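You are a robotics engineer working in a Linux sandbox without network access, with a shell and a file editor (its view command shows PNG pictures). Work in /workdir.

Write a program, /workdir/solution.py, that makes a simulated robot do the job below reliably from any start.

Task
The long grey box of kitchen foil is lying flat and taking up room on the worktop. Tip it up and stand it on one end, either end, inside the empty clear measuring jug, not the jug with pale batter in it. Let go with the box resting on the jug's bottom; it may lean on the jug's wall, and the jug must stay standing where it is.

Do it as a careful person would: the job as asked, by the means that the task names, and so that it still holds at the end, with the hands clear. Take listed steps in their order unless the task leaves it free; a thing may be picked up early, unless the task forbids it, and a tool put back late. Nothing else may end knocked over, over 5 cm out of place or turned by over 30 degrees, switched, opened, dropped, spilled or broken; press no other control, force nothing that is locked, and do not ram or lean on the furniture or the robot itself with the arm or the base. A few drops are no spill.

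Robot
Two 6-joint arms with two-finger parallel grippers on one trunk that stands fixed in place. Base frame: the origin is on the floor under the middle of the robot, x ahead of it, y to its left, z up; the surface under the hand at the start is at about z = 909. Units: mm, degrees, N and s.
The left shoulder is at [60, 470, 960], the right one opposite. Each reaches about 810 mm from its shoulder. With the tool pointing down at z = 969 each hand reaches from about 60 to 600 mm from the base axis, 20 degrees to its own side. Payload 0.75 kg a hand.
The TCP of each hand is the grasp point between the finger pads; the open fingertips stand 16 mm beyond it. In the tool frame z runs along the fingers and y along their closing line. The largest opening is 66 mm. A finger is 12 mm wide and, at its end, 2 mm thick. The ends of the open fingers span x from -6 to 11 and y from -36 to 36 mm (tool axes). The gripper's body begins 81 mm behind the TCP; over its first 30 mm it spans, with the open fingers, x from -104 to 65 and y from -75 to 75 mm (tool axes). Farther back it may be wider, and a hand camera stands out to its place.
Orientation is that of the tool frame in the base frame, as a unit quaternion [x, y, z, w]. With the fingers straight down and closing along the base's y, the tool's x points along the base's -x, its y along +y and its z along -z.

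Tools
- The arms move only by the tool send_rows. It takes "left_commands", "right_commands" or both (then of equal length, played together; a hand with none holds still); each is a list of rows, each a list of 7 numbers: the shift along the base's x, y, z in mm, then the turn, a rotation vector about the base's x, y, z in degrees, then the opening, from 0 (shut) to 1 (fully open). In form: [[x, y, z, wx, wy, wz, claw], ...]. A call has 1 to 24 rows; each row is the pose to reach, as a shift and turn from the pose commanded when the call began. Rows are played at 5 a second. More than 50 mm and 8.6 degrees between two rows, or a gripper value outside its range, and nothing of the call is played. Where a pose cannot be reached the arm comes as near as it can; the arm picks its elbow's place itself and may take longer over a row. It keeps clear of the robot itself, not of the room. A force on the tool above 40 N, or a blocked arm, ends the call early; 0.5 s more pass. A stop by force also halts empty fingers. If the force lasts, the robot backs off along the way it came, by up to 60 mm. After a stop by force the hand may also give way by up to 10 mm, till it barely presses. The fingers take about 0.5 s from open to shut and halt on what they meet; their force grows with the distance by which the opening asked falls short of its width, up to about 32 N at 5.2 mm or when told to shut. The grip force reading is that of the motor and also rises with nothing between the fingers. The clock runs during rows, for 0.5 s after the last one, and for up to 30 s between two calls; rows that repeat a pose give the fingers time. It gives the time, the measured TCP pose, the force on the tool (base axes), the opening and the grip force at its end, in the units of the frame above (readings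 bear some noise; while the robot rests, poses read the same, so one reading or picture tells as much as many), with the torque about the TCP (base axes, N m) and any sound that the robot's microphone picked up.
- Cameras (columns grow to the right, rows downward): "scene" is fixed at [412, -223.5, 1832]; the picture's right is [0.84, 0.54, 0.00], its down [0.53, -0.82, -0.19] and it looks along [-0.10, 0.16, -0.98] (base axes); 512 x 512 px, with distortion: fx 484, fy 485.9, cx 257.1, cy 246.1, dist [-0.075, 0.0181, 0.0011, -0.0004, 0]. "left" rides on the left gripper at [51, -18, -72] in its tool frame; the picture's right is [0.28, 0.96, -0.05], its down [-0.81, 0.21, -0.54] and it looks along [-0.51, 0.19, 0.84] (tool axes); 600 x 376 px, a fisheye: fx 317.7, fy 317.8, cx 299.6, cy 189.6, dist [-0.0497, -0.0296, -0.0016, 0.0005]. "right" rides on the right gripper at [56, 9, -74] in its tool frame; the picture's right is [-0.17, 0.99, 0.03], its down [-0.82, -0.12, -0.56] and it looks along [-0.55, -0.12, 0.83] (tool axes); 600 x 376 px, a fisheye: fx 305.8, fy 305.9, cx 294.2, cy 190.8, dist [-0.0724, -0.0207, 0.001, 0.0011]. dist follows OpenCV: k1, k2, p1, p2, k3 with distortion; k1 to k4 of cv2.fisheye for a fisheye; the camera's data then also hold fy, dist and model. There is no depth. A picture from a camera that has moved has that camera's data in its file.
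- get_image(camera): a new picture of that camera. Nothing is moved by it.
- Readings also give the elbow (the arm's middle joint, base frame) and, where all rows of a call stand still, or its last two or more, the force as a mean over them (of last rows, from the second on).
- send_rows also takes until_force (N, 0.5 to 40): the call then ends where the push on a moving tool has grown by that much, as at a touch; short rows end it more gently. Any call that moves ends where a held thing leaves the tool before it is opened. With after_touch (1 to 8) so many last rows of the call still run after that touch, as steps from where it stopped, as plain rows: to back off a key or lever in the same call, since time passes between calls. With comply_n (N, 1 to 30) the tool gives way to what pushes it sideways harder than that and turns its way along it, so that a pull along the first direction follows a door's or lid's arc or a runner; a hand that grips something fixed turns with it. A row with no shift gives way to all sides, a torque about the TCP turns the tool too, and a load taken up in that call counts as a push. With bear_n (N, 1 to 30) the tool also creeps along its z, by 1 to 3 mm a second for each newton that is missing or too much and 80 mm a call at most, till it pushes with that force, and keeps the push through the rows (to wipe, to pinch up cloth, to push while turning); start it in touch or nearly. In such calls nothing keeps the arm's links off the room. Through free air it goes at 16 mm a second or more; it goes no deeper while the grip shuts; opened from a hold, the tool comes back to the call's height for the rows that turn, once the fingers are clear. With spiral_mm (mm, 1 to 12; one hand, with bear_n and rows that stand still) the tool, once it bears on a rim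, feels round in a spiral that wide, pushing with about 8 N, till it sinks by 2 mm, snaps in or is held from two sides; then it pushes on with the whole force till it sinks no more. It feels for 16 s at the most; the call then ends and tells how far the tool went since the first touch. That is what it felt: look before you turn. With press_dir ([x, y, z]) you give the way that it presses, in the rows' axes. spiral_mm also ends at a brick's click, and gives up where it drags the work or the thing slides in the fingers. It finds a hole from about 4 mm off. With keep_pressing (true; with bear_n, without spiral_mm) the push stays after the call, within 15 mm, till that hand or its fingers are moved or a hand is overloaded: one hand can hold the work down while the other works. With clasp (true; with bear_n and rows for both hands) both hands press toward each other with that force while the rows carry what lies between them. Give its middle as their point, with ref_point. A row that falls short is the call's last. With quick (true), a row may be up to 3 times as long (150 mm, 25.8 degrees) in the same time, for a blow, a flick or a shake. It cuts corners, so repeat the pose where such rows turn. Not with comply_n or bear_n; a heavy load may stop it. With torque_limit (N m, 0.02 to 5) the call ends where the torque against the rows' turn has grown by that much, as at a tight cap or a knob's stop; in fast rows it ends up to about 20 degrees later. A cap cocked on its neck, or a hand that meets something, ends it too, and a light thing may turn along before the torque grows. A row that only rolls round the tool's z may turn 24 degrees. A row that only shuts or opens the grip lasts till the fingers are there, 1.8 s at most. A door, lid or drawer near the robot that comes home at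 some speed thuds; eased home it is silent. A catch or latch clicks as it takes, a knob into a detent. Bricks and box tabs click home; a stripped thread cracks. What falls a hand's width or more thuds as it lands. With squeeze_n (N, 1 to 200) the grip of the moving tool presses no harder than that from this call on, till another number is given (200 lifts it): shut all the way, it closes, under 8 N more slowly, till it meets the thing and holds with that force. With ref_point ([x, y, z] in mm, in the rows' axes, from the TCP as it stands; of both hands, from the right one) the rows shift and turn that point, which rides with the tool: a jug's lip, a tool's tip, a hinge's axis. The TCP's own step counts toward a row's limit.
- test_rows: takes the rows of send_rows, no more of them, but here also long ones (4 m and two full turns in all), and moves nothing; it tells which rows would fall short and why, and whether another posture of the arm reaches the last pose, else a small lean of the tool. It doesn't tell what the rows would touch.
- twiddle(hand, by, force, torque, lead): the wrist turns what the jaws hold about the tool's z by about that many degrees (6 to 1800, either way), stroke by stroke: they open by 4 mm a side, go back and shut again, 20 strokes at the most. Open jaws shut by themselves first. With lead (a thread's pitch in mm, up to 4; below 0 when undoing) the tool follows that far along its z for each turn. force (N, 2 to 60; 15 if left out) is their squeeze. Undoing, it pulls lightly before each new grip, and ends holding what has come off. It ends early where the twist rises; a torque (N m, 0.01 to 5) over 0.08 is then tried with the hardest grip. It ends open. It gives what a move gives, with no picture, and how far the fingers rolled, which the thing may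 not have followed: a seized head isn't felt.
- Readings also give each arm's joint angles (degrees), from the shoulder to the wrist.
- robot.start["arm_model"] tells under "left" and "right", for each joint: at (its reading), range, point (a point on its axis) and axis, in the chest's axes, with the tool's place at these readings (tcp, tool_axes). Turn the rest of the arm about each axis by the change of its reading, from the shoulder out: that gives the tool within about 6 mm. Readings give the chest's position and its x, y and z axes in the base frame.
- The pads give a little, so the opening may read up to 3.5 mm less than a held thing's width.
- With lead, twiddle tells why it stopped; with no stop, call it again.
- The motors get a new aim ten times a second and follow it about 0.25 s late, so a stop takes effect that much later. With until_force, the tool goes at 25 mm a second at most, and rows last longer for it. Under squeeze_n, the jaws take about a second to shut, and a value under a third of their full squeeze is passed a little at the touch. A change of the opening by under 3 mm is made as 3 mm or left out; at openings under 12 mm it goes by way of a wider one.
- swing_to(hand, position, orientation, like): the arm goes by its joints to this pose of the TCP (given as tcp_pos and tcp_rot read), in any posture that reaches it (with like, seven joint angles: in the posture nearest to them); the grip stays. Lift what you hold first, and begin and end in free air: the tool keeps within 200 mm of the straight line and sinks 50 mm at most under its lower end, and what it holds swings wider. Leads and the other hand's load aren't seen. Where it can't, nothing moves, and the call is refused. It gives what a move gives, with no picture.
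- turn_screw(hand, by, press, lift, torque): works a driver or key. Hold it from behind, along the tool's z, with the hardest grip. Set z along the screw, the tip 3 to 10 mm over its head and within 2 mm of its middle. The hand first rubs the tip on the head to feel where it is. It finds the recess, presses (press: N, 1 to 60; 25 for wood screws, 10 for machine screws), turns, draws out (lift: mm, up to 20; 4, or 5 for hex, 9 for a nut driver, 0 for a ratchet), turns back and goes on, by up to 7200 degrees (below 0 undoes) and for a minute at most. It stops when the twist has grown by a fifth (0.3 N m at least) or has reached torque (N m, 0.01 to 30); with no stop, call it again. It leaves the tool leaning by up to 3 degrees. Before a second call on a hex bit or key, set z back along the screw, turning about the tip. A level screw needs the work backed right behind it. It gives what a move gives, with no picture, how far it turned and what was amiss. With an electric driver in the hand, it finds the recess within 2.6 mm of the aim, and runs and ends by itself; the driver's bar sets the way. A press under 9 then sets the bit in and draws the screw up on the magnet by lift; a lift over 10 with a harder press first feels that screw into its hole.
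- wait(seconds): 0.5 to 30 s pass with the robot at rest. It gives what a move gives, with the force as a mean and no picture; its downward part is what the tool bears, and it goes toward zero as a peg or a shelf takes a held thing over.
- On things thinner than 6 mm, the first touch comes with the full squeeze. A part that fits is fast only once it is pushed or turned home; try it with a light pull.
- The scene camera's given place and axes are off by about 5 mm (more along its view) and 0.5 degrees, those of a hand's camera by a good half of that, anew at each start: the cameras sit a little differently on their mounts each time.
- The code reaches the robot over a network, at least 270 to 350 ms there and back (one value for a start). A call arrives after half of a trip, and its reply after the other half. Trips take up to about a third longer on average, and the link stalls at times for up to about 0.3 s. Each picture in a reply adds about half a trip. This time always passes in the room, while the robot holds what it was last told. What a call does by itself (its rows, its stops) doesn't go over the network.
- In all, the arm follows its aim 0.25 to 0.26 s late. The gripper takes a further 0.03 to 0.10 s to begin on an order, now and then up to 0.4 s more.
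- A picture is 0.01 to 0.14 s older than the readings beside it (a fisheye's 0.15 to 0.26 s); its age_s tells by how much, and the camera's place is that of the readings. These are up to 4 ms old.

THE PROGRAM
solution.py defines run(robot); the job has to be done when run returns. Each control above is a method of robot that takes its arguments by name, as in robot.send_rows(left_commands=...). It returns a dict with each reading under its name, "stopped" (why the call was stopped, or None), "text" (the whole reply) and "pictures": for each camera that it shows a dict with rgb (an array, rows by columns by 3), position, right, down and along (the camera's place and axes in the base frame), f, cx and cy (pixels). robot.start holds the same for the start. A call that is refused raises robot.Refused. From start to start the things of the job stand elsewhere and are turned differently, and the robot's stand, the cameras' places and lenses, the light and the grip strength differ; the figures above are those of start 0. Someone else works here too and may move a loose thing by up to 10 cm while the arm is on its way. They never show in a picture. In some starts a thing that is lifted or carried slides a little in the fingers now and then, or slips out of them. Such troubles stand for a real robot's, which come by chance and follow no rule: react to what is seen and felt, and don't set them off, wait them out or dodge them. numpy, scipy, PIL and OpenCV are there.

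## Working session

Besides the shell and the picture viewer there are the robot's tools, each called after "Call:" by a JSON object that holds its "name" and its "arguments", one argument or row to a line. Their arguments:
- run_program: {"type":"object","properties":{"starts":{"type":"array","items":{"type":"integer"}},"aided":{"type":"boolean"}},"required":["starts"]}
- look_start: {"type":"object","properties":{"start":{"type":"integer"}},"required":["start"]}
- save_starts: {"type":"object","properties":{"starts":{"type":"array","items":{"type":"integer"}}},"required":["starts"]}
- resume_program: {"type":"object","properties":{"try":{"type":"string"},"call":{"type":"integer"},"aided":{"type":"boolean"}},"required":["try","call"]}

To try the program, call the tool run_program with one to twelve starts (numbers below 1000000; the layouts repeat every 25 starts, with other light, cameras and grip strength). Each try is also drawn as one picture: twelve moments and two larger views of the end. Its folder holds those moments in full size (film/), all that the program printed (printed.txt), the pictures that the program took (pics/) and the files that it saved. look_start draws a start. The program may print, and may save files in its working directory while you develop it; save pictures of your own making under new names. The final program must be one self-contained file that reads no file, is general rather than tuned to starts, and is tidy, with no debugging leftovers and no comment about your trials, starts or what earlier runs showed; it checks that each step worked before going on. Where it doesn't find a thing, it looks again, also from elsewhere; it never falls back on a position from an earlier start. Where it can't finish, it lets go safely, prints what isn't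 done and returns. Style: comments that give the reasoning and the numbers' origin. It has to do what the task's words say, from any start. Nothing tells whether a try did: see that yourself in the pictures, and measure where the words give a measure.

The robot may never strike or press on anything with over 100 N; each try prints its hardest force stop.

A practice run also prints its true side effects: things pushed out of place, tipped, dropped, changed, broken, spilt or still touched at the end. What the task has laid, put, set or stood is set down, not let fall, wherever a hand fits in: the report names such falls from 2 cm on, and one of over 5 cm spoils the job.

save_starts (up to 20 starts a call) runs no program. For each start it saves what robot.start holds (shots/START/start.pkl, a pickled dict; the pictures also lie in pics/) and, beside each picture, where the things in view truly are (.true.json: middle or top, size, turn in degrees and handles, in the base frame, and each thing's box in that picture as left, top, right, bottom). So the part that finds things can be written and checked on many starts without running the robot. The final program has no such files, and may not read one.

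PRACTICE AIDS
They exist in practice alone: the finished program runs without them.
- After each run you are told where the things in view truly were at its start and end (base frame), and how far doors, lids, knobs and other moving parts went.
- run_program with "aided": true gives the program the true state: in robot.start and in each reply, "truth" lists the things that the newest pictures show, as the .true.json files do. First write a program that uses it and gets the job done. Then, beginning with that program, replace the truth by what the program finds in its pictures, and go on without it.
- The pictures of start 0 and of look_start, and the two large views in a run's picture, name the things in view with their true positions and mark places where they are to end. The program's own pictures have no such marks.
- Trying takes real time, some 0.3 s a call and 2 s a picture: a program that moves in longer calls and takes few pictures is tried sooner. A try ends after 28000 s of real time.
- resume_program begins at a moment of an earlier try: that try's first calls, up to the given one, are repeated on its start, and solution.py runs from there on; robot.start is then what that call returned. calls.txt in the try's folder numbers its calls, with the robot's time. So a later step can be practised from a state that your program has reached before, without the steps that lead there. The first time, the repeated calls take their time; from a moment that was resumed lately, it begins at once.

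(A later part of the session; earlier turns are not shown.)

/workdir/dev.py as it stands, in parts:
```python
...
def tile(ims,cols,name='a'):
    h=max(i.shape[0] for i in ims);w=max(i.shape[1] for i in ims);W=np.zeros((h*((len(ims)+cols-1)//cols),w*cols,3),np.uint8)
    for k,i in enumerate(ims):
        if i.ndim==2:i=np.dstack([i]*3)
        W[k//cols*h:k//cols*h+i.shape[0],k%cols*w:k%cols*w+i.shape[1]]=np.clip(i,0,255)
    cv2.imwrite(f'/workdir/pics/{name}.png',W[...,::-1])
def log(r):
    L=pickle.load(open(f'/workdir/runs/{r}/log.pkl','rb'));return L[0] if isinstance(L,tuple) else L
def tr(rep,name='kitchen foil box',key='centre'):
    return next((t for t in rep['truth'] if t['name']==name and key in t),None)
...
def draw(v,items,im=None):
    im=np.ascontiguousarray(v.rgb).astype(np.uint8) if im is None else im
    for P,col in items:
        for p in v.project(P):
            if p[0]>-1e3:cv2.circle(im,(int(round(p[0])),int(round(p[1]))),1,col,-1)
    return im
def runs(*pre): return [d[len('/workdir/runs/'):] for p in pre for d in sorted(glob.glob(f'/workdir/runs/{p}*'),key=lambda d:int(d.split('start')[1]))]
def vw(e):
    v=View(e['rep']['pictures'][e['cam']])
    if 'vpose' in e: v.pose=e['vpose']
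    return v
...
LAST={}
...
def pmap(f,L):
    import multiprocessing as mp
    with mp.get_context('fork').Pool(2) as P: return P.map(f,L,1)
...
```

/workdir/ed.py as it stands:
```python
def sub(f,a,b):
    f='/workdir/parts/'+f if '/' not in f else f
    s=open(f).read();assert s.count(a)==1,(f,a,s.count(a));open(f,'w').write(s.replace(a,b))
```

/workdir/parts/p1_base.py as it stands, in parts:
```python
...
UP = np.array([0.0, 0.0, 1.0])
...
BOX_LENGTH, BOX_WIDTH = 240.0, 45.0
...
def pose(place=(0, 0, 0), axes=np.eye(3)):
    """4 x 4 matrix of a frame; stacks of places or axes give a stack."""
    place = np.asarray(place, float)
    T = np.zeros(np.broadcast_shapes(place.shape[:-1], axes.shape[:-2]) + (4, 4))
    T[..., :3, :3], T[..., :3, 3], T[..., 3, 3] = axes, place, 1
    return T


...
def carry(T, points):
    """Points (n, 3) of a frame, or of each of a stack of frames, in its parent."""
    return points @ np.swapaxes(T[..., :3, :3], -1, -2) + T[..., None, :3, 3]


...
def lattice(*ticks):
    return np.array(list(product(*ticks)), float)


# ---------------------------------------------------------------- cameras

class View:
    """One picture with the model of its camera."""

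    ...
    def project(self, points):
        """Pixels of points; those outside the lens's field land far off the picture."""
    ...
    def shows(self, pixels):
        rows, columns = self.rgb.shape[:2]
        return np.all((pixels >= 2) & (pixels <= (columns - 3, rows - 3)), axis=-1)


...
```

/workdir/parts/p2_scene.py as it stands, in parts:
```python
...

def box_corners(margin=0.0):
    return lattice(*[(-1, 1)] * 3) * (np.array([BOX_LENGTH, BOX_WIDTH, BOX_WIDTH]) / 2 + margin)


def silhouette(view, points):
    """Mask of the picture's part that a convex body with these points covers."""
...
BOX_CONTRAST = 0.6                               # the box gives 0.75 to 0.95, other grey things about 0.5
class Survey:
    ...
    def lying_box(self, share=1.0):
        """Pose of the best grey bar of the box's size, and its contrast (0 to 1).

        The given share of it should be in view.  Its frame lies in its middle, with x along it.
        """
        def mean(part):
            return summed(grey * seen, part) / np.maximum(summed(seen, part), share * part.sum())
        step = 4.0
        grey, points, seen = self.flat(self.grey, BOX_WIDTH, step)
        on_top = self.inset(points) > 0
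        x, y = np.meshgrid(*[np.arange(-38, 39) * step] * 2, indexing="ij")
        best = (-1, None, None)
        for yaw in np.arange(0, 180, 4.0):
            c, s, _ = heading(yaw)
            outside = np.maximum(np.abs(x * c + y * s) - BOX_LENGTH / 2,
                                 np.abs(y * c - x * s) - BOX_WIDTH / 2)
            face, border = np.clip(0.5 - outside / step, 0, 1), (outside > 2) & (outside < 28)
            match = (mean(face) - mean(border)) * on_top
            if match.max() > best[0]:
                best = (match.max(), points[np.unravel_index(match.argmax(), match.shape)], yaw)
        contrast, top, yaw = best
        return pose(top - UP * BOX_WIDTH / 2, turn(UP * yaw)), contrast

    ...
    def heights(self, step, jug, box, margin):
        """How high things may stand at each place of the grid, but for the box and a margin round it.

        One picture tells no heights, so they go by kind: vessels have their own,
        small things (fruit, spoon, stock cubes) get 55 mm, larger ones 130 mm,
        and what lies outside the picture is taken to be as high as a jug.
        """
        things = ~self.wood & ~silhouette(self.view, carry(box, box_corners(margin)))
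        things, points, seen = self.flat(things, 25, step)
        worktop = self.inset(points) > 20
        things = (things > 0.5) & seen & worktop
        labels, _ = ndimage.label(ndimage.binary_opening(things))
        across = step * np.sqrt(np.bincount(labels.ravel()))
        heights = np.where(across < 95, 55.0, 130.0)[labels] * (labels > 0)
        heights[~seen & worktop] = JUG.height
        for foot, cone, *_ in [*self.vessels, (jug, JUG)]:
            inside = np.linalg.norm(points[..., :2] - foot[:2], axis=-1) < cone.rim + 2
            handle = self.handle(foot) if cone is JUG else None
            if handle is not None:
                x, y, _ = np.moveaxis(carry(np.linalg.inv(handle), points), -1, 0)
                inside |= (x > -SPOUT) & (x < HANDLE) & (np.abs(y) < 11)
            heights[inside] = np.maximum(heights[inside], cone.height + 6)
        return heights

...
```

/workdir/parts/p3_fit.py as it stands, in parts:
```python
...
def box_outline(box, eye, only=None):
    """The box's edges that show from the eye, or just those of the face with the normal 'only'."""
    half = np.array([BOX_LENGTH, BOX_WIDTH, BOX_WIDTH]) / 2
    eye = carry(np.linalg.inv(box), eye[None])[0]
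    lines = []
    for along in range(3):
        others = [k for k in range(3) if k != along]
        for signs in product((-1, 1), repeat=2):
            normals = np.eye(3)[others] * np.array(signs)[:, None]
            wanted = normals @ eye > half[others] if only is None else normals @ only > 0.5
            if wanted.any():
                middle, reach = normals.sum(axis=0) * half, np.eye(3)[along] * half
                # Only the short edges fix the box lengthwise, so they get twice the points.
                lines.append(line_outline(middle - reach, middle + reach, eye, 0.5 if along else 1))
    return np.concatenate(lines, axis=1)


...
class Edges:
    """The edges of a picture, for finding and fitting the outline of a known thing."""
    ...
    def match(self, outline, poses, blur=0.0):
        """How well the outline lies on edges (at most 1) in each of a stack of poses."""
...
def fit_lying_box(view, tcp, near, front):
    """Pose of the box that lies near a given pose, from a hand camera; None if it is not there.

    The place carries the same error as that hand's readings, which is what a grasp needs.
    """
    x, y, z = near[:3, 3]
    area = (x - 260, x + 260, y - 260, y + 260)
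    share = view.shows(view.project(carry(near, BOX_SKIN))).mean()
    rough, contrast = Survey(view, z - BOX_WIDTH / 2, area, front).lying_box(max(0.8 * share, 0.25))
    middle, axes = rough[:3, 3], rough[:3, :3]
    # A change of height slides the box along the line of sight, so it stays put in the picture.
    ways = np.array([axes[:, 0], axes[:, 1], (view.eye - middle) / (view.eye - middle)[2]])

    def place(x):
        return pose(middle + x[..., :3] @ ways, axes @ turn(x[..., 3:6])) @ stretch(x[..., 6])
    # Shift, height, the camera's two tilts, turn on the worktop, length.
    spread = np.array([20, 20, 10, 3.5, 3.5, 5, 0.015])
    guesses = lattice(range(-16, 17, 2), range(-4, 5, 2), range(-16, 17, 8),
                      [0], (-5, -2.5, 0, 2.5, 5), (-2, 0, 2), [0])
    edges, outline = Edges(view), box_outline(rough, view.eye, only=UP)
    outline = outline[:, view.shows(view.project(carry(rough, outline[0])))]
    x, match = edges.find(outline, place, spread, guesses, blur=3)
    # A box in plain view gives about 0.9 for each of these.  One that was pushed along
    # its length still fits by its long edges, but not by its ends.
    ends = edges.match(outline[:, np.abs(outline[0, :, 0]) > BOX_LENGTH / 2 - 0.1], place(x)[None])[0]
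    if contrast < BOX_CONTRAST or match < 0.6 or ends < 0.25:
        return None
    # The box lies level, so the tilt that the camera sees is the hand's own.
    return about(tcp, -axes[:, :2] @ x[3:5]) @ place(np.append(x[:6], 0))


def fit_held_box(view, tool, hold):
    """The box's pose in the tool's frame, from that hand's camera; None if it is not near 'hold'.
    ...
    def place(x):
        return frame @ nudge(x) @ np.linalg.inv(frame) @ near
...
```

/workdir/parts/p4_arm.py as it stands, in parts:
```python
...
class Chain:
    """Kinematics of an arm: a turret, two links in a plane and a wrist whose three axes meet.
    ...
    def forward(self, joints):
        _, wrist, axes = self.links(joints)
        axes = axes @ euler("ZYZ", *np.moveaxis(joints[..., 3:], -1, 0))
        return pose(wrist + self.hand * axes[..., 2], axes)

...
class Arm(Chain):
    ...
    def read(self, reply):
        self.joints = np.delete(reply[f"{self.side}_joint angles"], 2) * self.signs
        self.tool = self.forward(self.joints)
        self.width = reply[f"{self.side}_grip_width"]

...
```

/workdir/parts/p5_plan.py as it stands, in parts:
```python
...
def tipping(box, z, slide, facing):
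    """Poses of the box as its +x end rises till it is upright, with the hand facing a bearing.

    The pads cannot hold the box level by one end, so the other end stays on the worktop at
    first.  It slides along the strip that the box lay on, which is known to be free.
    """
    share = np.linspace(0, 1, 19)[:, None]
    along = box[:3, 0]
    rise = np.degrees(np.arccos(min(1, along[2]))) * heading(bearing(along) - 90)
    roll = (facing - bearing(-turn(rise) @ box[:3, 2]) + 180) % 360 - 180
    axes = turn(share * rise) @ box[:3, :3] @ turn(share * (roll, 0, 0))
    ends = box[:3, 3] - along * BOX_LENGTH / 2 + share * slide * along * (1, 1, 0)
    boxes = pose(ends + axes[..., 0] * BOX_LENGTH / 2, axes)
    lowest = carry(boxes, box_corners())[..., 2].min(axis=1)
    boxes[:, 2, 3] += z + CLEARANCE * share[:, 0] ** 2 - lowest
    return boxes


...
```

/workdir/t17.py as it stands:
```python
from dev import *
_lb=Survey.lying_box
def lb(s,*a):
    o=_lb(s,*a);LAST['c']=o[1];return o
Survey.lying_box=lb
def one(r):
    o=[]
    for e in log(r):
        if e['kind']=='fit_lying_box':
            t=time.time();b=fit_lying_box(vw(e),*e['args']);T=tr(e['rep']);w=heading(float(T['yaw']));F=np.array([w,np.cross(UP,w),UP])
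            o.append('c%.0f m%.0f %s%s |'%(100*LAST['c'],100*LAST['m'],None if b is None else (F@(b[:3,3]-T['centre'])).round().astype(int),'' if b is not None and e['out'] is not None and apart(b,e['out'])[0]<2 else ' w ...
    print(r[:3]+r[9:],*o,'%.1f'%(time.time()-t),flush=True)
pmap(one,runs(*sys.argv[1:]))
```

```bash
cd /workdir && grep -n "box_corners" parts/*.py && python - <<'E'
from ed import sub
import glob
f=[f for f in glob.glob('/workdir/parts/*.py') if 'def box_corners' in open(f).read()][0]
sub(f,'''def box_corners(margin=0.0):
    return lattice(*[(-1, 1)] * 3) * (np.array([BOX_LENGTH, BOX_WIDTH, BOX_WIDTH]) / 2 + margin)


''','')
sub('p1_base.py','''    return np.array(list(product(*ticks)), float)
''','''    return np.array(list(product(*ticks)), float)


# The box's frame lies in its middle, with x along it.
BOX_HALF = np.array([BOX_LENGTH, BOX_WIDTH, BOX_WIDTH]) / 2
BOX_SKIN = lattice(np.linspace(-1, 1, 9), (-1, 1), (-1, 1)) * BOX_HALF       # points on its long edges
''')
sub('p2_scene.py','carry(box, box_corners(margin))','carry(box, BOX_SKIN * (1 + margin / BOX_HALF))')
sub('p2_scene.py','''        """Pose of the best grey bar of the box's size, and its contrast (0 to 1).

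        The given share of it should be in view.  Its frame lies in its middle, with x along it.
        """''','''        """Pose and contrast (0 to 1) of the best grey bar of the box's size with this share of it in view."""''')
sub('p5_plan.py','box_corners()','BOX_SKIN')
s=open('/workdir/parts/p3_fit.py').read()
s=s.replace('    half = np.array([BOX_LENGTH, BOX_WIDTH, BOX_WIDTH]) / 2\n','').replace('> half[others]','> BOX_HALF[others]').replace('* half','* BOX_HALF')
open('/workdir/parts/p3_fit.py','w').write(s)
E
python t17.py 008 012 2>&1| tr -s ' ' | tail -30
```

```text
parts/p2_scene.py:26:def box_corners(margin=0.0):
parts/p2_scene.py:202:        things = ~self.wood & ~silhouette(self.view, carry(box, box_corners(margin)))
parts/p5_plan.py:88:    lowest = carry(boxes, box_corners())[..., 2].min(axis=1)
0080 c89 m95 [-3 -1 0] | c87 m95 [-3 -2 1] | 0.4
0081 c94 m87 [ 0 1 -4] was [-2 1 -4] | c66 m54 None was [-16 -7 -4] | c93 m86 [-1 0 -3] | c91 m93 [-2 -1 -3] was [-4 -1 -3] | 0.4
0082 c91 m94 [-1 6 1] | c93 m94 [-3 4 0] was [-1 4 0] | 0.5
0084 c95 m95 [ 3 -8 1] | c92 m94 [ 3 -7 -1] | 0.5
0083 c90 m95 [8 8 1] | c65 m86 [3 3 1] was None | c94 m95 [-2 -8 4] | c93 m94 [-2 -7 2] | 0.5
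0087 c86 m94 [1 2 7] | c91 m94 [3 1 6] | 0.5
0086 c94 m95 [-4 11 8] was [ 3 11 8] | c89 m71 [-22 40 22] was [12 31 22] | c91 m92 [ 1 -3 2] | c91 m93 [ 1 -1 4] | 0.5
0089 c94 m96 [7 1 1] | c93 m95 [2 2 0] | 0.5
0088 c93 m94 [ 4 -9 -1] | c93 m94 [ 3 -9 -1] | c91 m95 [-1 3 -2] | c94 m95 [-2 4 -2] | 0.5
00810 c94 m95 [ 4 4 -3] | c92 m94 [ 0 3 -3] | 0.5
00812 c94 m96 [ 1 -4 4] | c91 m95 [ 0 -4 5] was [-2 -4 4] | 0.4
00811 c94 m95 [-5 -1 2] was [-3 -1 2] | c71 m71 [-45 9 11] was [-23 4 0] | c87 m94 [-11 2 -7] was [-3 2 -6] | c81 m88 [-5 3 -2] was [-2 4 -2] | 0.4
01219 c81 m94 [ -2 1 -11] | c93 m94 [ -4 2 -10] | 0.5
01217 c95 m95 [-10 2 9] | c83 m93 [ 4 -3 -5] | c96 m94 [ 7 -4 -2] | c92 m94 [ 2 -3 -4] | 0.5
01228 c85 m96 [-1 5 -2] | c93 m95 [-1 5 -2] | 0.5
01227 c89 m92 [ 3 6 -3] | c85 m92 [ 3 5 -3] | c88 m93 [ 4 4 -3] | c86 m91 [ 4 5 -3] | 0.5
01231 c93 m87 [ 3 4 -4] | c89 m93 [ 4 3 -5] | 0.4
01229 c91 m96 [ 3 -9 -3] was [ 3 -9 1] | c62 m73 [ 6 -19 -3] was None | c92 m94 [ 5 7 -3] | c93 m93 [ 6 6 -3] | 0.4
01232 c93 m95 [2 2 3] | c95 m94 [2 2 3] | 0.4
01235 c93 m95 [-2 -2 -3] | c92 m93 [-5 -3 -1] was [-2 -3 -1] | 0.4
01236 c88 m95 [0 1 6] was [ 1 -3 0] | c86 m95 [ 2 -1 -2] | 0.4
01233 c91 m93 [-2 -7 -4] | c94 m88 [-23 3 -6] | c89 m95 [ 6 -5 -6] was None | c89 m96 [ 7 -5 -6] was None | c89 m95 [ 8 -5 -6] was None | c89 m95 [ 7 -5 -6] was None | c89 m95 [ 5 -6 -6] was None | 0.3
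01237 c97 m95 [-4 -8 0] | c95 m94 [-4 -8 2] | 0.4
01238 c93 m94 [9 5 1] | c95 m94 [ 0 1 -4] | 0.4
```

```bash
cd /workdir && cat > t18.py <<'E'
from dev import *
def one(r):
    o=[];L=log(r);s=L[0]['rep'];mount=np.linalg.inv(Chain(s,'right').forward(np.delete(s['right_joint angles'],2)))@View(s['pictures']['right']).pose;ims=[]
    for i,e in enumerate(L):
        if e.get('tag')=='gripped':
            n=next((x for x in L[i:] if x['kind']=='fit_held_box'));H=n['args'][1];v=vw(e);T=v.pose@np.linalg.inv(mount)
            h=fit_held_box(v,T,H);o.append('m%.2f %s'%(LAST['m'],LAST['x'].round()[[0,1,2,4]]))
            b=fit_lying_box(v,T[:3,3],T@H,(np.array([1.,0,0]),300));o.append('| lying %.2f %s'%(LAST['m'],None if b is None else (np.linalg.inv(T@H)@b)[:3,3].round()))
            o.append('| next %s'%(n['out']@np.linalg.inv(H))[:3,3].round())
            ims=[draw(v,[(carry(T@H,box_outline(T@H,v.eye,UP)[0,::2]),(255,0,0))])]
            v=vw(n);B=n['args'][0]@n['out'];ims.append(draw(v,[(carry(B,box_outline(B,v.eye,UP)[0,::2]),(255,0,0))]))
    print(r[:3]+r[9:],*o,flush=True);return ims
R=pmap(one,runs('012'));tile(R[0]+R[10],2)
E
python t18.py | tr -s ' '
```

```text
01217 m0.93 [-2. -3. -1. -1.] | lying 0.81 [-67. 1. 1.] | next [-6. -2. 5.]
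01219 m0.90 [-2. -1. -0. -0.] | lying 0.91 [-2. 1. 0.] | next [-3. -1. 0.]
01228 m0.95 [ 1. -1. -0. 1.] | lying 0.95 [ 0. 2. -1.] | next [ 1. -1. -1.]
01227 m0.84 [-11. 1. -0. 3.] | lying 0.87 [-17. 0. 3.] | next [-4. 0. 7.] m0.79 [-2. 1. -3. 2.] | lying 0.87 [-7. -1. 3.] | next [-4. 0. 7.]
01231 m0.70 [ 2. -2. -2. -0.] | lying 0.89 [-1. 4. -2.] | next [-2. -3. 0.]
01233
01232 m0.95 [ 1. -0. 4. -1.] | lying 0.95 [ 1. 1. -4.] | next [-2. -1. 8.]
01235 m0.88 [-1. 1. 0. 2.] | lying 0.89 [-13. 0. 0.] | next [-2. 1. 0.]
01236 m0.93 [-1. -1. 2. 3.] | lying 0.92 [-1. -0. -2.] | next [-1. -2. 1.]
01237 m0.68 [ 0. -2. -5. 2.] | lying 0.91 [-2. 2. 2.] | next [-0. -2. -7.]
01238 m0.93 [ 2. -3. -1. -2.] | lying 0.93 [2. 3. 1.] | next [ 1. -2. -1.]multiprocessing.pool.RemoteTraceback: 
"""
Traceback (most recent call last):
  File "/workdir/t18.py", line 8, in one
    b=fit_lying_box(v,T[:3,3],T@H,(np.array([1.,0,0]),300));o.append('| lying %.2f %s'%(LAST['m'],None if b is None else (np.linalg.inv(T@H)@b)[:3,3].round()))
  File "/workdir/parts/p3_fit.py", line 174, in fit_lying_box
    ends = edges.match(outline[:, np.abs(outline[0, :, 0]) > BOX_LENGTH / 2 - 0.1], place(x)[None])[0]
           ~~~~~~~~~~~^^^^^^^^^^^^^^^^^^^^^^^^^^^^^^^^^^^^^^^^^^^^^^^^^^^^^^^^^^^^^^^^^^^^^^^^^^^^^
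  File "/workdir/parts/p3_fit.py", line 82, in match
    x, y, found = normal[..., 0], normal[..., 1], sample(field, pixels)
                                                  ~~~~~~^^^^^^^^^^^^^^^
  File "/workdir/parts/p1_base.py", line 158, in sample
    return cv2.remap(image, pixels.astype(np.float32), None, cv2.INTER_LINEAR,
           ~~~~~~~~~^^^^^^^^^^^^^^^^^^^^^^^^^^^^^^^^^^^^^^^^^^^^^^^^^^^^^^^^^^
cv2.error: OpenCV(4.12.0) /io/opencv/modules/imgproc/src/imgwarp.cpp:1703: error: (-215:Assertion failed) !_map1.empty() in function 'remap'

"""

The above exception was the direct cause of the following exception:

Traceback (most recent call last):
  File "/workdir/t18.py", line 13, in <module>
    R=pmap(one,runs('012'));tile(R[0]+R[10],2)
  File "/workdir/dev.py", line 47, in pmap
    with mp.get_context('fork').Pool(2) as P: return P.map(f,L,1)
                                                     ~~~~~^^^^^^^
cv2.error: OpenCV(4.12.0) /io/opencv/modules/imgproc/src/imgwarp.cpp:1703: error: (-215:Assertion failed) !_map1.empty() in function 'remap'
```

View /workdir/pics/a.png

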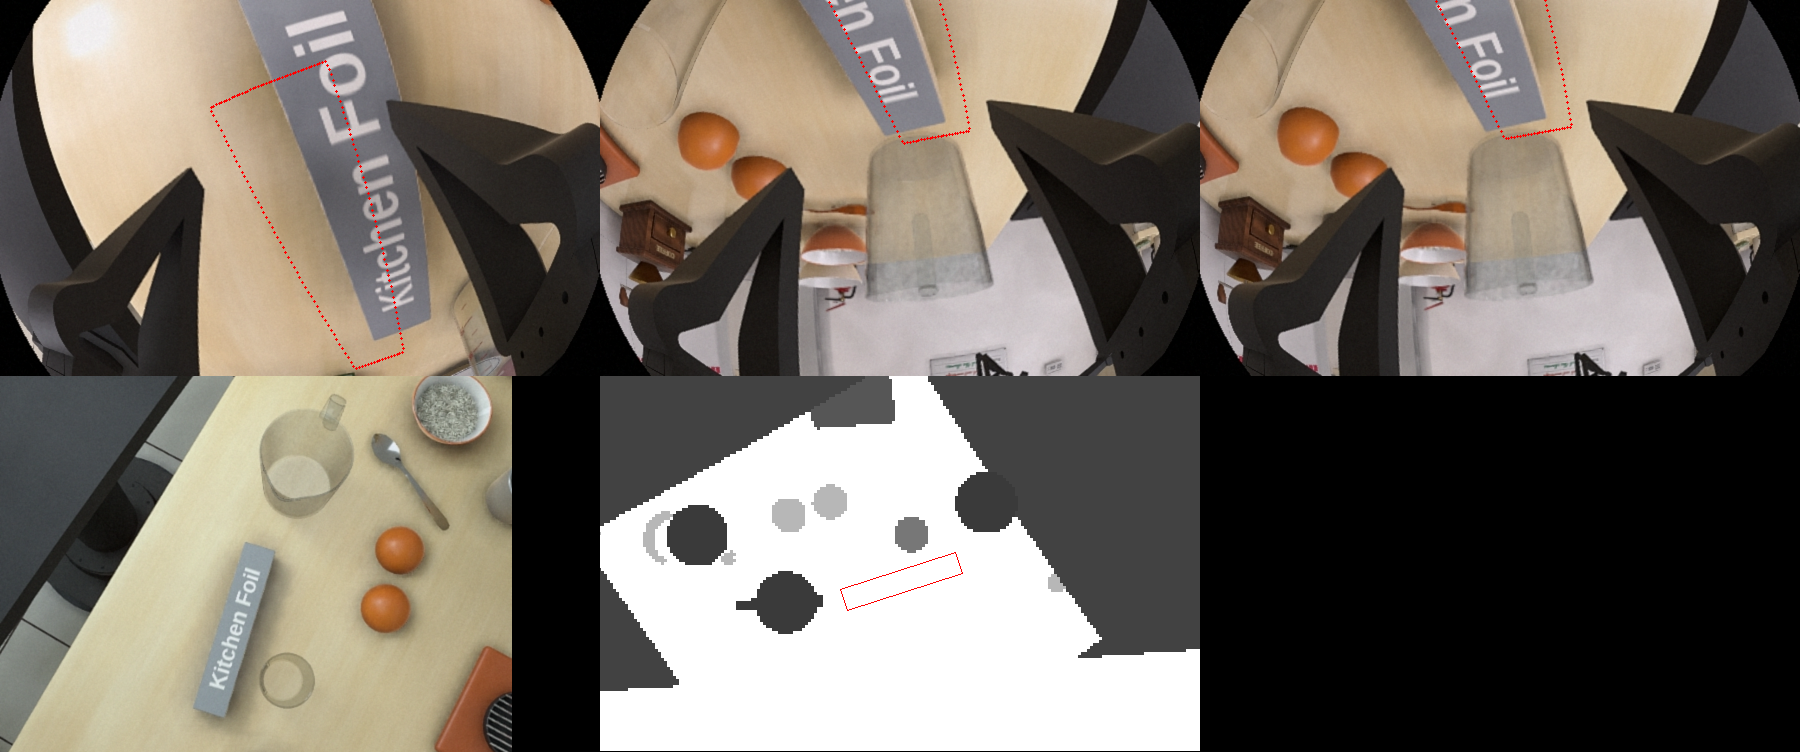

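```bash
cd /workdir && python - <<'E'
from ed import sub
f='p3_fit.py'
sub(f,'max(0.8 * share, 0.25)','max(share, 0.25)')
sub(f,'''    outline = outline[:, view.shows(view.project(carry(rough, outline[0])))]
''','''    outline = outline[:, view.shows(view.project(carry(rough, outline[0])))]
    ends = outline[:, np.abs(outline[0, :, 0]) > BOX_LENGTH / 2 - 0.1]
    if contrast < BOX_CONTRAST or not ends.size:
        return None
''')
sub(f,'''    # A box in plain view gives about 0.9 for each of these.  One that was pushed along
    # its length still fits by its long edges, but not by its ends.
    ends = edges.match(outline[:, np.abs(outline[0, :, 0]) > BOX_LENGTH / 2 - 0.1], place(x)[None])[0]
    if contrast < BOX_CONTRAST or match < 0.6 or ends < 0.25:
''','''    # A box in plain view matches by about 0.9.  A fit that is off lengthwise
    # still matches by its long edges, but not by its ends.
    if match < 0.6 or edges.match(ends, place(x)[None])[0] < 0.25:
''')
E
cat > t19.py <<'E'
from dev import *
_f2=Edges.find
def f2(s,o,p,*a,**k):
    out=_f2(s,o,p,*a,**k);LAST['pts']=carry(p(out[0]),o[0]);LAST['r']=carry(p(out[0]*0),o[0]);return out
Edges.find=f2
ims=[]
for r,k in (('012_start17',0),('012_start17',2),('008_start11',2),('008_start6',0)):
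    e=[e for e in log(r) if e['kind']=='fit_lying_box'][k];v=vw(e);b=fit_lying_box(v,*e['args']);print(r,LAST['x'][:6],LAST['x'][6]*100,LAST['m'],b[:3,3]-tr(e['rep'])['centre'])
    ims.append(draw(v,[(LAST['r'][::4],(0,0,255)),(LAST['pts'][::2],(255,0,0))])[:,100:500])
tile(ims,4)
E
python t19.py
```

```text
012_start17 [-11.4   1.7  11.3  -0.8   0.5   1.1] -0.0779138776884011 0.9458381565398233 [-4.5 -8.6  9.3]
012_start17 [-3.8 -0.1  0.6  0.  -0.2  1.1] -0.02549632163360556 0.943268055919726 [ 5.5  5.4 -2.3]
008_start11 [ 19.6  -1.4 -12.5   0.1   3.2  -1.5] 0.14287300270132952 0.940056988070313 [-3.4 -8.8 -6.2]
008_start6 [-10.1   1.5  10.8  -0.   -1.   -1.1] -0.0630160519888848 0.9472264691938123 [-11.6  -0.4   7.9]
```

View /workdir/pics/a.png

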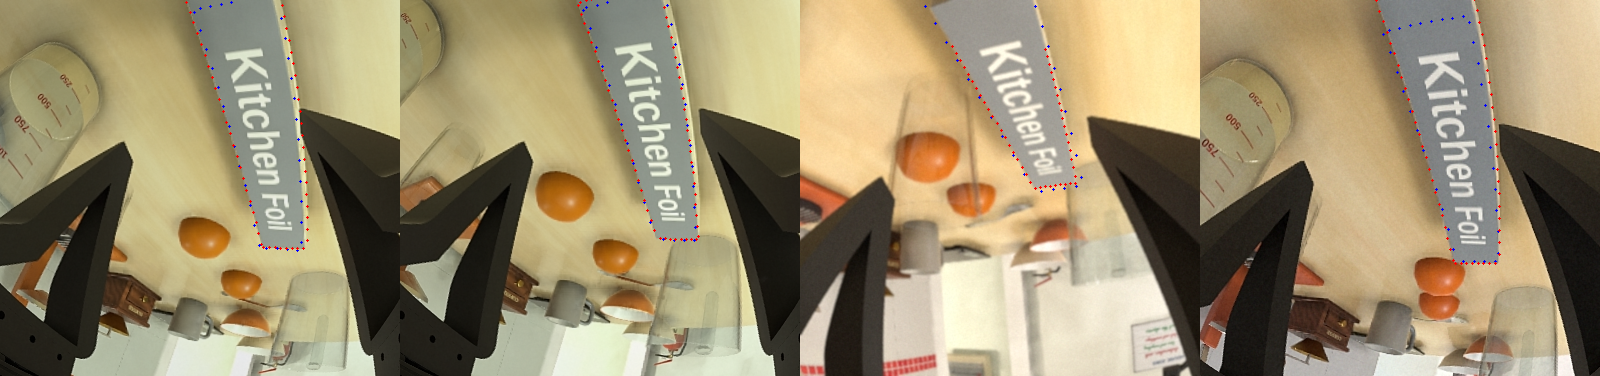

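```bash
cd /workdir && ls && cat build.sh && wc -l parts/* && cat parts/p1_base.py parts/p2_scene.py
```

```text
build.sh
dev.py
devwrap.py
ed.py
expbase.py
je.py
kin.py
mont.py
old
parts
pics
runs
shots
show.py
solution.py
start0
summ.py
t1.py
t10.py
t11.py
t12.py
t13.py
t14.py
t15.py
t16.py
t17.py
t18.py
t19.py
t2.py
t3.py
t4.py
t5.py
t6.py
t7.py
t8.py
t9.py
tab.py
x_overview.py
#!/bin/sh
# build.sh [dev [extra files]]
cd /workdir; cat parts/p*.py > solution.py
if [ "$1" = dev ]; then shift; cat devwrap.py "$@" >> solution.py; fi
python -c "import solution" && wc -l solution.py
  173 parts/p1_base.py
  220 parts/p2_scene.py
  254 parts/p3_fit.py
  195 parts/p4_arm.py
  204 parts/p5_plan.py
  249 parts/p6_job.py
 1295 total
"""Stand the kitchen foil box on one end inside the empty measuring jug.

One hand takes the box near an end, tips it up over its other end and lowers it
into the jug.  The scene camera maps the worktop, the working hand's camera
guides the grasp and watches the hold, and the idle hand's camera measures the
box's lower end against the jug's mouth: a tool that is read 2 to 6 degrees
wrong would otherwise use up the 25 mm of play there.

Units are mm, degrees and N.  Places are in the base frame unless said otherwise.
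"""
from collections import namedtuple
from functools import cached_property
from itertools import product

import cv2
import numpy as np
from scipy import ndimage
from scipy.spatial.transform import Rotation

UP = np.array([0.0, 0.0, 1.0])

# Nominal sizes of the things.  The fits let them vary by some percent.
BOX_LENGTH, BOX_WIDTH = 240.0, 45.0
Cone = namedtuple("Cone", "foot rim height")     # two radii and the height
JUG = Cone(49.0, 60.0, 145.0)
TUMBLER = Cone(26.0, 34.0, 98.0)
BATTER = Cone(47.0, 49.5, 40.0)
JUG_FLOOR = 4.0                                  # thickness of the jug's bottom
SPOUT, HANDLE = 72.0, 100.0                      # how far they stand out from its axis
WORKTOP_GUESS = 910.0                            # the robot's stand varies by 10 mm about it

# The part of the room that the arms reach over: (x from, x to, y from, y to).
AREA = (150.0, 900.0, -750.0, 600.0)


class Trouble(Exception):
    """A step did not work; the text says which."""


# ---------------------------------------------------------------- geometry

def unit(v):
    return v / np.linalg.norm(v, axis=-1, keepdims=True)


def turn(rotvec):
    """Rotation matrix (or a stack of them) of a rotation vector in degrees."""
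    return Rotation.from_rotvec(rotvec, degrees=True).as_matrix()


def turn_of(matrix):
    return Rotation.from_matrix(matrix).as_rotvec(degrees=True)


def heading(degrees):
    a = np.radians(degrees)
    return np.stack([np.cos(a), np.sin(a), np.zeros_like(a)], axis=-1)


def bearing(v):
    return np.degrees(np.arctan2(v[..., 1], v[..., 0]))


def pose(place=(0, 0, 0), axes=np.eye(3)):
    """4 x 4 matrix of a frame; stacks of places or axes give a stack."""
    place = np.asarray(place, float)
    T = np.zeros(np.broadcast_shapes(place.shape[:-1], axes.shape[:-2]) + (4, 4))
    T[..., :3, :3], T[..., :3, 3], T[..., 3, 3] = axes, place, 1
    return T


def about(point, rotvec):
    """The motion that turns by a rotation vector about a point."""
    return pose(point, turn(rotvec)) @ pose(-np.asarray(point, float))


def carry(T, points):
    """Points (n, 3) of a frame, or of each of a stack of frames, in its parent."""
    return points @ np.swapaxes(T[..., :3, :3], -1, -2) + T[..., None, :3, 3]


def apart(A, B):
    """Distance and angle between two poses."""
    return (np.linalg.norm(A[:3, 3] - B[:3, 3]),
            np.linalg.norm(turn_of(A[:3, :3] @ B[:3, :3].T)))


def straight(A, B, mm, degrees):
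    """Poses from A (left out) to B, no more than the given steps apart."""
    far, angle = apart(A, B)
    count = max(1, int(np.ceil(max(far / mm, angle / degrees))))
    share = np.arange(1, count + 1)[:, None] / count
    return pose(A[:3, 3] + share * (B[:3, 3] - A[:3, 3]),
                turn(share * turn_of(B[:3, :3] @ A[:3, :3].T)) @ A[:3, :3])


def lattice(*ticks):
    return np.array(list(product(*ticks)), float)


# The box's frame lies in its middle, with x along it.
BOX_HALF = np.array([BOX_LENGTH, BOX_WIDTH, BOX_WIDTH]) / 2
BOX_SKIN = lattice(np.linspace(-1, 1, 9), (-1, 1), (-1, 1)) * BOX_HALF       # points on its long edges


# ---------------------------------------------------------------- cameras

class View:
    """One picture with the model of its camera."""

    def __init__(self, shot):
        self.rgb = np.asarray(shot["rgb"], np.float32)
        axes = np.column_stack([shot["right"], shot["down"], shot["along"]])
        self.pose = pose(shot["position"], Rotation.from_matrix(axes).as_matrix())
        self.focal = np.array([shot["f"], shot.get("fy", shot["f"])])
        self.centre = np.array([shot["cx"], shot["cy"]])
        self.dist = np.asarray(shot.get("dist", np.zeros(5)), float)
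        self.fisheye = shot.get("model") == "fisheye"
        # In logarithms, exposure and colour cast are mere offsets.  The 12 grey
        # levels that are added keep the grain of dark parts from blowing up.
        self.log = np.log(self.rgb + 12)
        self.light = self.log.mean(axis=2)
        self.blue = self.log[..., 2] - self.log[..., 0]
        self.green = self.log[..., 1] - (self.log[..., 0] + self.log[..., 2]) / 2

    @property
    def eye(self):
        return self.pose[:3, 3]

    def project(self, points):
        """Pixels of points; those outside the lens's field land far off the picture."""
        local = (points - self.eye) @ self.pose[:3, :3]
        x, y, z = local[..., 0], local[..., 1], local[..., 2]
        if self.fisheye:
            k1, k2, k3, k4 = self.dist[:4]
            radius = np.hypot(x, y) + 1e-9
            angle = np.arctan2(radius, z)
            s = angle * angle
            gain = angle * (1 + s * (k1 + s * (k2 + s * (k3 + s * k4)))) / radius
            u, v, seen = x * gain, y * gain, angle < 1.0     # the image circle ends there
        else:
            k1, k2, p1, p2, k3 = self.dist
            x, y = x / np.maximum(z, 1), y / np.maximum(z, 1)
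            s = x * x + y * y
            gain = 1 + s * (k1 + s * (k2 + s * k3))
            u = x * gain + 2 * p1 * x * y + p2 * (s + 2 * x * x)
            v = y * gain + 2 * p2 * x * y + p1 * (s + 2 * y * y)
            seen = s < 2                                     # the polynomial folds back beyond
        return np.where(seen[..., None], np.stack([u, v], -1) * self.focal + self.centre, -1e4)

    def shows(self, pixels):
        rows, columns = self.rgb.shape[:2]
        return np.all((pixels >= 2) & (pixels <= (columns - 3, rows - 3)), axis=-1)


def sample(image, pixels):
    """An image's values at a two-dimensional array of pixels."""
    return cv2.remap(image, pixels.astype(np.float32), None, cv2.INTER_LINEAR,
                     borderMode=cv2.BORDER_REPLICATE)


def summed(image, kernel):
    """For each place of an image, the sum of its values under a kernel that is centred there."""
    return cv2.filter2D(image.astype(np.float32), -1, kernel.astype(np.float32),
                        borderType=cv2.BORDER_CONSTANT)


def level_grid(z, step, area=AREA):
    """Points of a level plane, indexed by x, then y."""
    x, y = np.meshgrid(np.arange(area[0], area[1], step), np.arange(area[2], area[3], step),
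                       indexing="ij")
    return np.stack([x, y, np.full_like(x, z)], axis=-1)


def slopes(light, blue, blur):
    """Slopes of brightness and of hue along an image's two indices, as (.., 2) each."""
    def along(order):
        # Hue is grainier than brightness, so it is smoothed more.
        return np.dstack([ndimage.gaussian_filter(light, blur, order=order),
                          ndimage.gaussian_filter(blue, blur + 0.5, order=order)])
    return along((1, 0)), along((0, 1))


def edge_field(first, second, floor):
    """Direction of the edges as cosine and sine of twice their normal's angle.

    Edges well above the floor all count as one, so a faint clear jug weighs as
    much as the bold things near it.
    """
    a, b, c = (first * first).sum(2), (second * second).sum(2), (first * second).sum(2)
    return (np.dstack([a - b, 2 * c]) / (a + b + floor ** 2)[..., None]).astype(np.float32)


def grain(first, second, where):
    """Twice the usual slope, which is that of grain; never less than a grey level gives."""
    return max(2 * np.sqrt(np.median((first ** 2 + second ** 2).sum(2)[where])), 0.005)


def silhouette(view, points):
    """Mask of the picture's part that a convex body with these points covers."""
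    pixels = view.project(points)
    pixels = np.round(pixels[pixels[:, 0] > -1e3]).astype(np.int32)
    mask = np.zeros(view.light.shape, np.uint8)
    if len(pixels):
        cv2.fillConvexPoly(mask, cv2.convexHull(pixels), 1)
    return mask > 0


# ---------------------------------------------------------------- reading the worktop

Vessel = namedtuple("Vessel", "foot cone match emptiness")
BOX_CONTRAST = 0.6                               # the box gives 0.75 to 0.95, other grey things about 0.5


class Survey:
    """What a picture from above shows of the worktop at height z."""

    def __init__(self, view, z, area=AREA, front=None):
        self.view, self.z, self.area = view, z, area
        light, blue, green = (cv2.GaussianBlur(c, (0, 0), 1.2)
                              for c in (view.light, view.blue, view.green))
        glare = cv2.GaussianBlur(view.rgb[..., :2].max(axis=2), (0, 0), 1.2) > 246

        # Wood is the yellowest large thing in view: its colour is taken from
        # the yellower half of what is neither dark nor burnt out.
        pixels = view.project(level_grid(z, 8, area))
        colours = sample(np.dstack([light, blue, green, glare]), pixels)[view.shows(pixels)]
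        if len(colours) < 100:
            raise Trouble("the picture does not show that part of the worktop")
        colours = colours[colours[:, 0] > np.percentile(colours[:, 0], 85) - 0.6]
        if (colours[:, 3] == 0).sum() > 100:
            colours = colours[colours[:, 3] == 0]
        wood = np.median(colours[colours[:, 1] <= np.median(colours[:, 1])], axis=0)
        self.light, self.blue, self.green = light - wood[0], blue - wood[1], green - wood[2]

        # Neutral grey is 0.35 bluer than this wood, clear plastic on it up to 0.2;
        # shadows darken it by up to 0.6, the robot is darker still.
        self.dark = self.light < -0.8
        tinted = (self.blue < -0.35) | (np.abs(self.green) > 0.1)
        self.wood = (glare | (self.blue < 0.24)) & ~tinted & ~self.dark
        self.bare = self.wood & (glare | (self.blue < 0.17))
        self.grey = (np.clip((self.blue - 0.12) / 0.18, 0, 1)
                     * (~glare & ~self.dark & (np.abs(self.green) < 0.15))).astype(np.float32)
        self.front = front or self.front_edge()

    def flat(self, image, height, step):
        """An image as it maps onto a level plane; also the plane's points and which are seen."""
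        points = level_grid(self.z + height, step, self.area)
        pixels = self.view.project(points)
        return sample(image.astype(np.float32), pixels), points, self.view.shows(pixels)

    def front_edge(self):
        """The worktop's edge toward the robot, as (inward normal, distance from the origin).

        It is the line with the most wood just beyond it and the least just before it.
        """
        wood, points, seen = self.flat(self.bare * np.clip(1 + 2 * self.light, 0, 1), 0, 5.0)
        best = (-1, None)
        for normal in heading(np.arange(-20, 20.1, 1.0)):
            band = np.clip(points[seen] @ normal / 5, 0, 199).astype(int)
            share = np.bincount(band, wood[seen], 200) / (np.bincount(band, minlength=200) + 5)
            for k in range(40, 100):
                rise = share[k:k + 6].mean() - share[k - 6:k].mean()
                best = max(best, (rise, (normal, 5.0 * k)), key=lambda pair: pair[0])
        return best[1]

    def inset(self, points):
        """How far points lie inside the worktop's front edge."""
        return points @ self.front[0] - self.front[1]

    def lying_box(self, share=1.0):
        """Pose and contrast (0 to 1) of the best grey bar of the box's size with this share of it in view."""
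        def mean(part):
            return summed(grey * seen, part) / np.maximum(summed(seen, part), share * part.sum())
        step = 4.0
        grey, points, seen = self.flat(self.grey, BOX_WIDTH, step)
        on_top = self.inset(points) > 0
        x, y = np.meshgrid(*[np.arange(-38, 39) * step] * 2, indexing="ij")
        best = (-1, None, None)
        for yaw in np.arange(0, 180, 4.0):
            c, s, _ = heading(yaw)
            outside = np.maximum(np.abs(x * c + y * s) - BOX_LENGTH / 2,
                                 np.abs(y * c - x * s) - BOX_WIDTH / 2)
            face, border = np.clip(0.5 - outside / step, 0, 1), (outside > 2) & (outside < 28)
            match = (mean(face) - mean(border)) * on_top
            if match.max() > best[0]:
                best = (match.max(), points[np.unravel_index(match.argmax(), match.shape)], yaw)
        contrast, top, yaw = best
        return pose(top - UP * BOX_WIDTH / 2, turn(UP * yaw)), contrast

    def ring_match(self, radius, height, step):
        """For each place: how well the edges follow a level circle about it (at most 1)."""
        image, _, seen = self.flat(np.dstack([self.view.light, self.view.blue]), height, step)
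        first, second = slopes(image[..., 0], image[..., 1], 0.8)
        clear = self.flat(ndimage.binary_erosion(self.wood, iterations=3, border_value=1), height, step)[0]
        field = edge_field(first, second, grain(first, second, seen & (clear > 0.5)))
        field *= (seen * clear)[..., None]       # the outlines of opaque things don't count
        half = int(radius / step) + 4
        x, y = np.meshgrid(*[np.arange(-half, half + 1) * step] * 2, indexing="ij")
        ring = np.exp(-0.5 * ((np.hypot(x, y) - radius) / 1.5) ** 2)
        ring /= ring.sum()
        angle = 2 * np.arctan2(y, x)
        match = (summed(field[..., 0], ring * np.cos(angle))
                 + summed(field[..., 1], ring * np.sin(angle)))
        # A ring cut by the picture's edge is judged by its visible part, with some doubt.
        return match / np.sqrt(np.maximum(summed(seen, ring), 0.4))

    @cached_property
    def vessels(self):
        """The clear vessels: rim and foot circles on one axis, with wood showing through."""
        step = 2.0
        wood, points, seen = self.flat(self.wood, 30, step)
        through = (ndimage.uniform_filter(wood * seen, 22)
                   / np.maximum(ndimage.uniform_filter(seen * 1.0, 22), 0.05))
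        possible = (through > 0.7) & (self.inset(points) > 0)
        rim, foot = self.ring_match(JUG.rim - 1, JUG.height, step), self.ring_match(JUG.foot - 0.5, 0, step)
        batter = self.ring_match(BATTER.rim, BATTER.height, step)
        rings = np.array([[rim, np.maximum(foot, batter)],
                          [self.ring_match(TUMBLER.rim, TUMBLER.height, step),
                           self.ring_match(TUMBLER.foot, 5, step)]])
        # One good circle alone may be a plate or a bowl, so the weaker one counts more.
        matches = (0.7 * rings.min(axis=1) + 0.3 * rings.max(axis=1)) * possible
        matches[1] -= 0.04                       # small circles match more often by chance
        found = []
        while matches.max() > 0.2 and len(found) < 5:
            kind, i, j = np.unravel_index(matches.argmax(), matches.shape)
            cone, place = (JUG, TUMBLER)[kind], np.array([*points[i, j, :2], self.z])
            emptiness = foot[i, j] - batter[i, j] + 4 * self.floor_tint(place)
            found.append(Vessel(place, cone, matches[kind, i, j], emptiness))
            gap = np.linalg.norm(points[..., :2] - place[:2], axis=-1) - cone.rim
            matches[0][gap < JUG.foot], matches[1][gap < TUMBLER.rim + 20] = 0, 0
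        return found

    def empty_jug(self):
        """Foot of the empty jug, or None.  The batter jug has a third circle and a yellower inside."""
        jugs = [(v.match + v.emptiness + self.wall_match(v.foot), v.foot) for v in self.vessels
                if v.cone is JUG and v.match > 0.35 and v.emptiness > 0.2]
        merit, foot = max(jugs, key=lambda pair: pair[0], default=(0, None))
        return foot if merit > 1.0 else None

    def wall_match(self, foot):
        """Correlation with an empty jug's look: dimmed wherever the view passes its wall."""
        circle = heading(np.arange(0, 360, 10.0))
        floor, mouth = foot + circle * JUG.foot, foot + circle * JUG.rim + UP * JUG.height
        whole = silhouette(self.view, np.concatenate([floor, mouth]))
        wall = whole & ~(silhouette(self.view, floor) & silhouette(self.view, mouth))
        near = ndimage.binary_dilation(whole, iterations=4) & self.wood
        if (wall & near).sum() < 50:
            return 0.0
        return -np.corrcoef(self.light[near], wall[near])[0, 1]

    def floor_tint(self, foot):
        """Hue of a vessel's inside against the wood round it: clear +0.05, batter -0.04."""
        def hue(radii):
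            rings = heading(np.arange(0, 360, 10.0)) * np.array(radii)[:, None, None]
            pixels = self.view.project(foot + UP * 20 + rings)
            values = sample(self.blue / 2 - self.green, pixels)[self.view.shows(pixels)]
            return np.median(values) if len(values) else 0.0
        return hue([10, 20, 30]) - hue([85, 95, 105])

    def heights(self, step, jug, box, margin):
        """How high things may stand at each place of the grid, but for the box and a margin round it.

        One picture tells no heights, so they go by kind: vessels have their own,
        small things (fruit, spoon, stock cubes) get 55 mm, larger ones 130 mm,
        and what lies outside the picture is taken to be as high as a jug.
        """
        things = ~self.wood & ~silhouette(self.view, carry(box, BOX_SKIN * (1 + margin / BOX_HALF)))
        things, points, seen = self.flat(things, 25, step)
        worktop = self.inset(points) > 20
        things = (things > 0.5) & seen & worktop
        labels, _ = ndimage.label(ndimage.binary_opening(things))
        across = step * np.sqrt(np.bincount(labels.ravel()))
        heights = np.where(across < 95, 55.0, 130.0)[labels] * (labels > 0)
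        heights[~seen & worktop] = JUG.height
        for foot, cone, *_ in [*self.vessels, (jug, JUG)]:
            inside = np.linalg.norm(points[..., :2] - foot[:2], axis=-1) < cone.rim + 2
            handle = self.handle(foot) if cone is JUG else None
            if handle is not None:
                x, y, _ = np.moveaxis(carry(np.linalg.inv(handle), points), -1, 0)
                inside |= (x > -SPOUT) & (x < HANDLE) & (np.abs(y) < 11)
            heights[inside] = np.maximum(heights[inside], cone.height + 6)
        return heights

    def handle(self, foot):
        """A jug's frame with x toward its handle, or None.  The handle is a strap 20 mm wide."""
        straps = [np.array([(JUG.rim + 5, y, 130), (HANDLE - 3, y, 130), (HANDLE - 10, y, 40)])
                  for y in (-10, 10)]
        points = np.array([np.linspace(strap[k], strap[k + 1], 16) for strap in straps for k in (0, 1)])
        outline = np.stack([points[:, :-1], points[:, 1:]]).reshape(2, -1, 3)
        frames = pose(foot, turn(np.arange(0, 360, 2.0)[:, None] * UP))
        matches = Edges(self.view).match(outline, frames, blur=0.7)
        return frames[matches.argmax()] if matches.max() > 0.22 else None
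```

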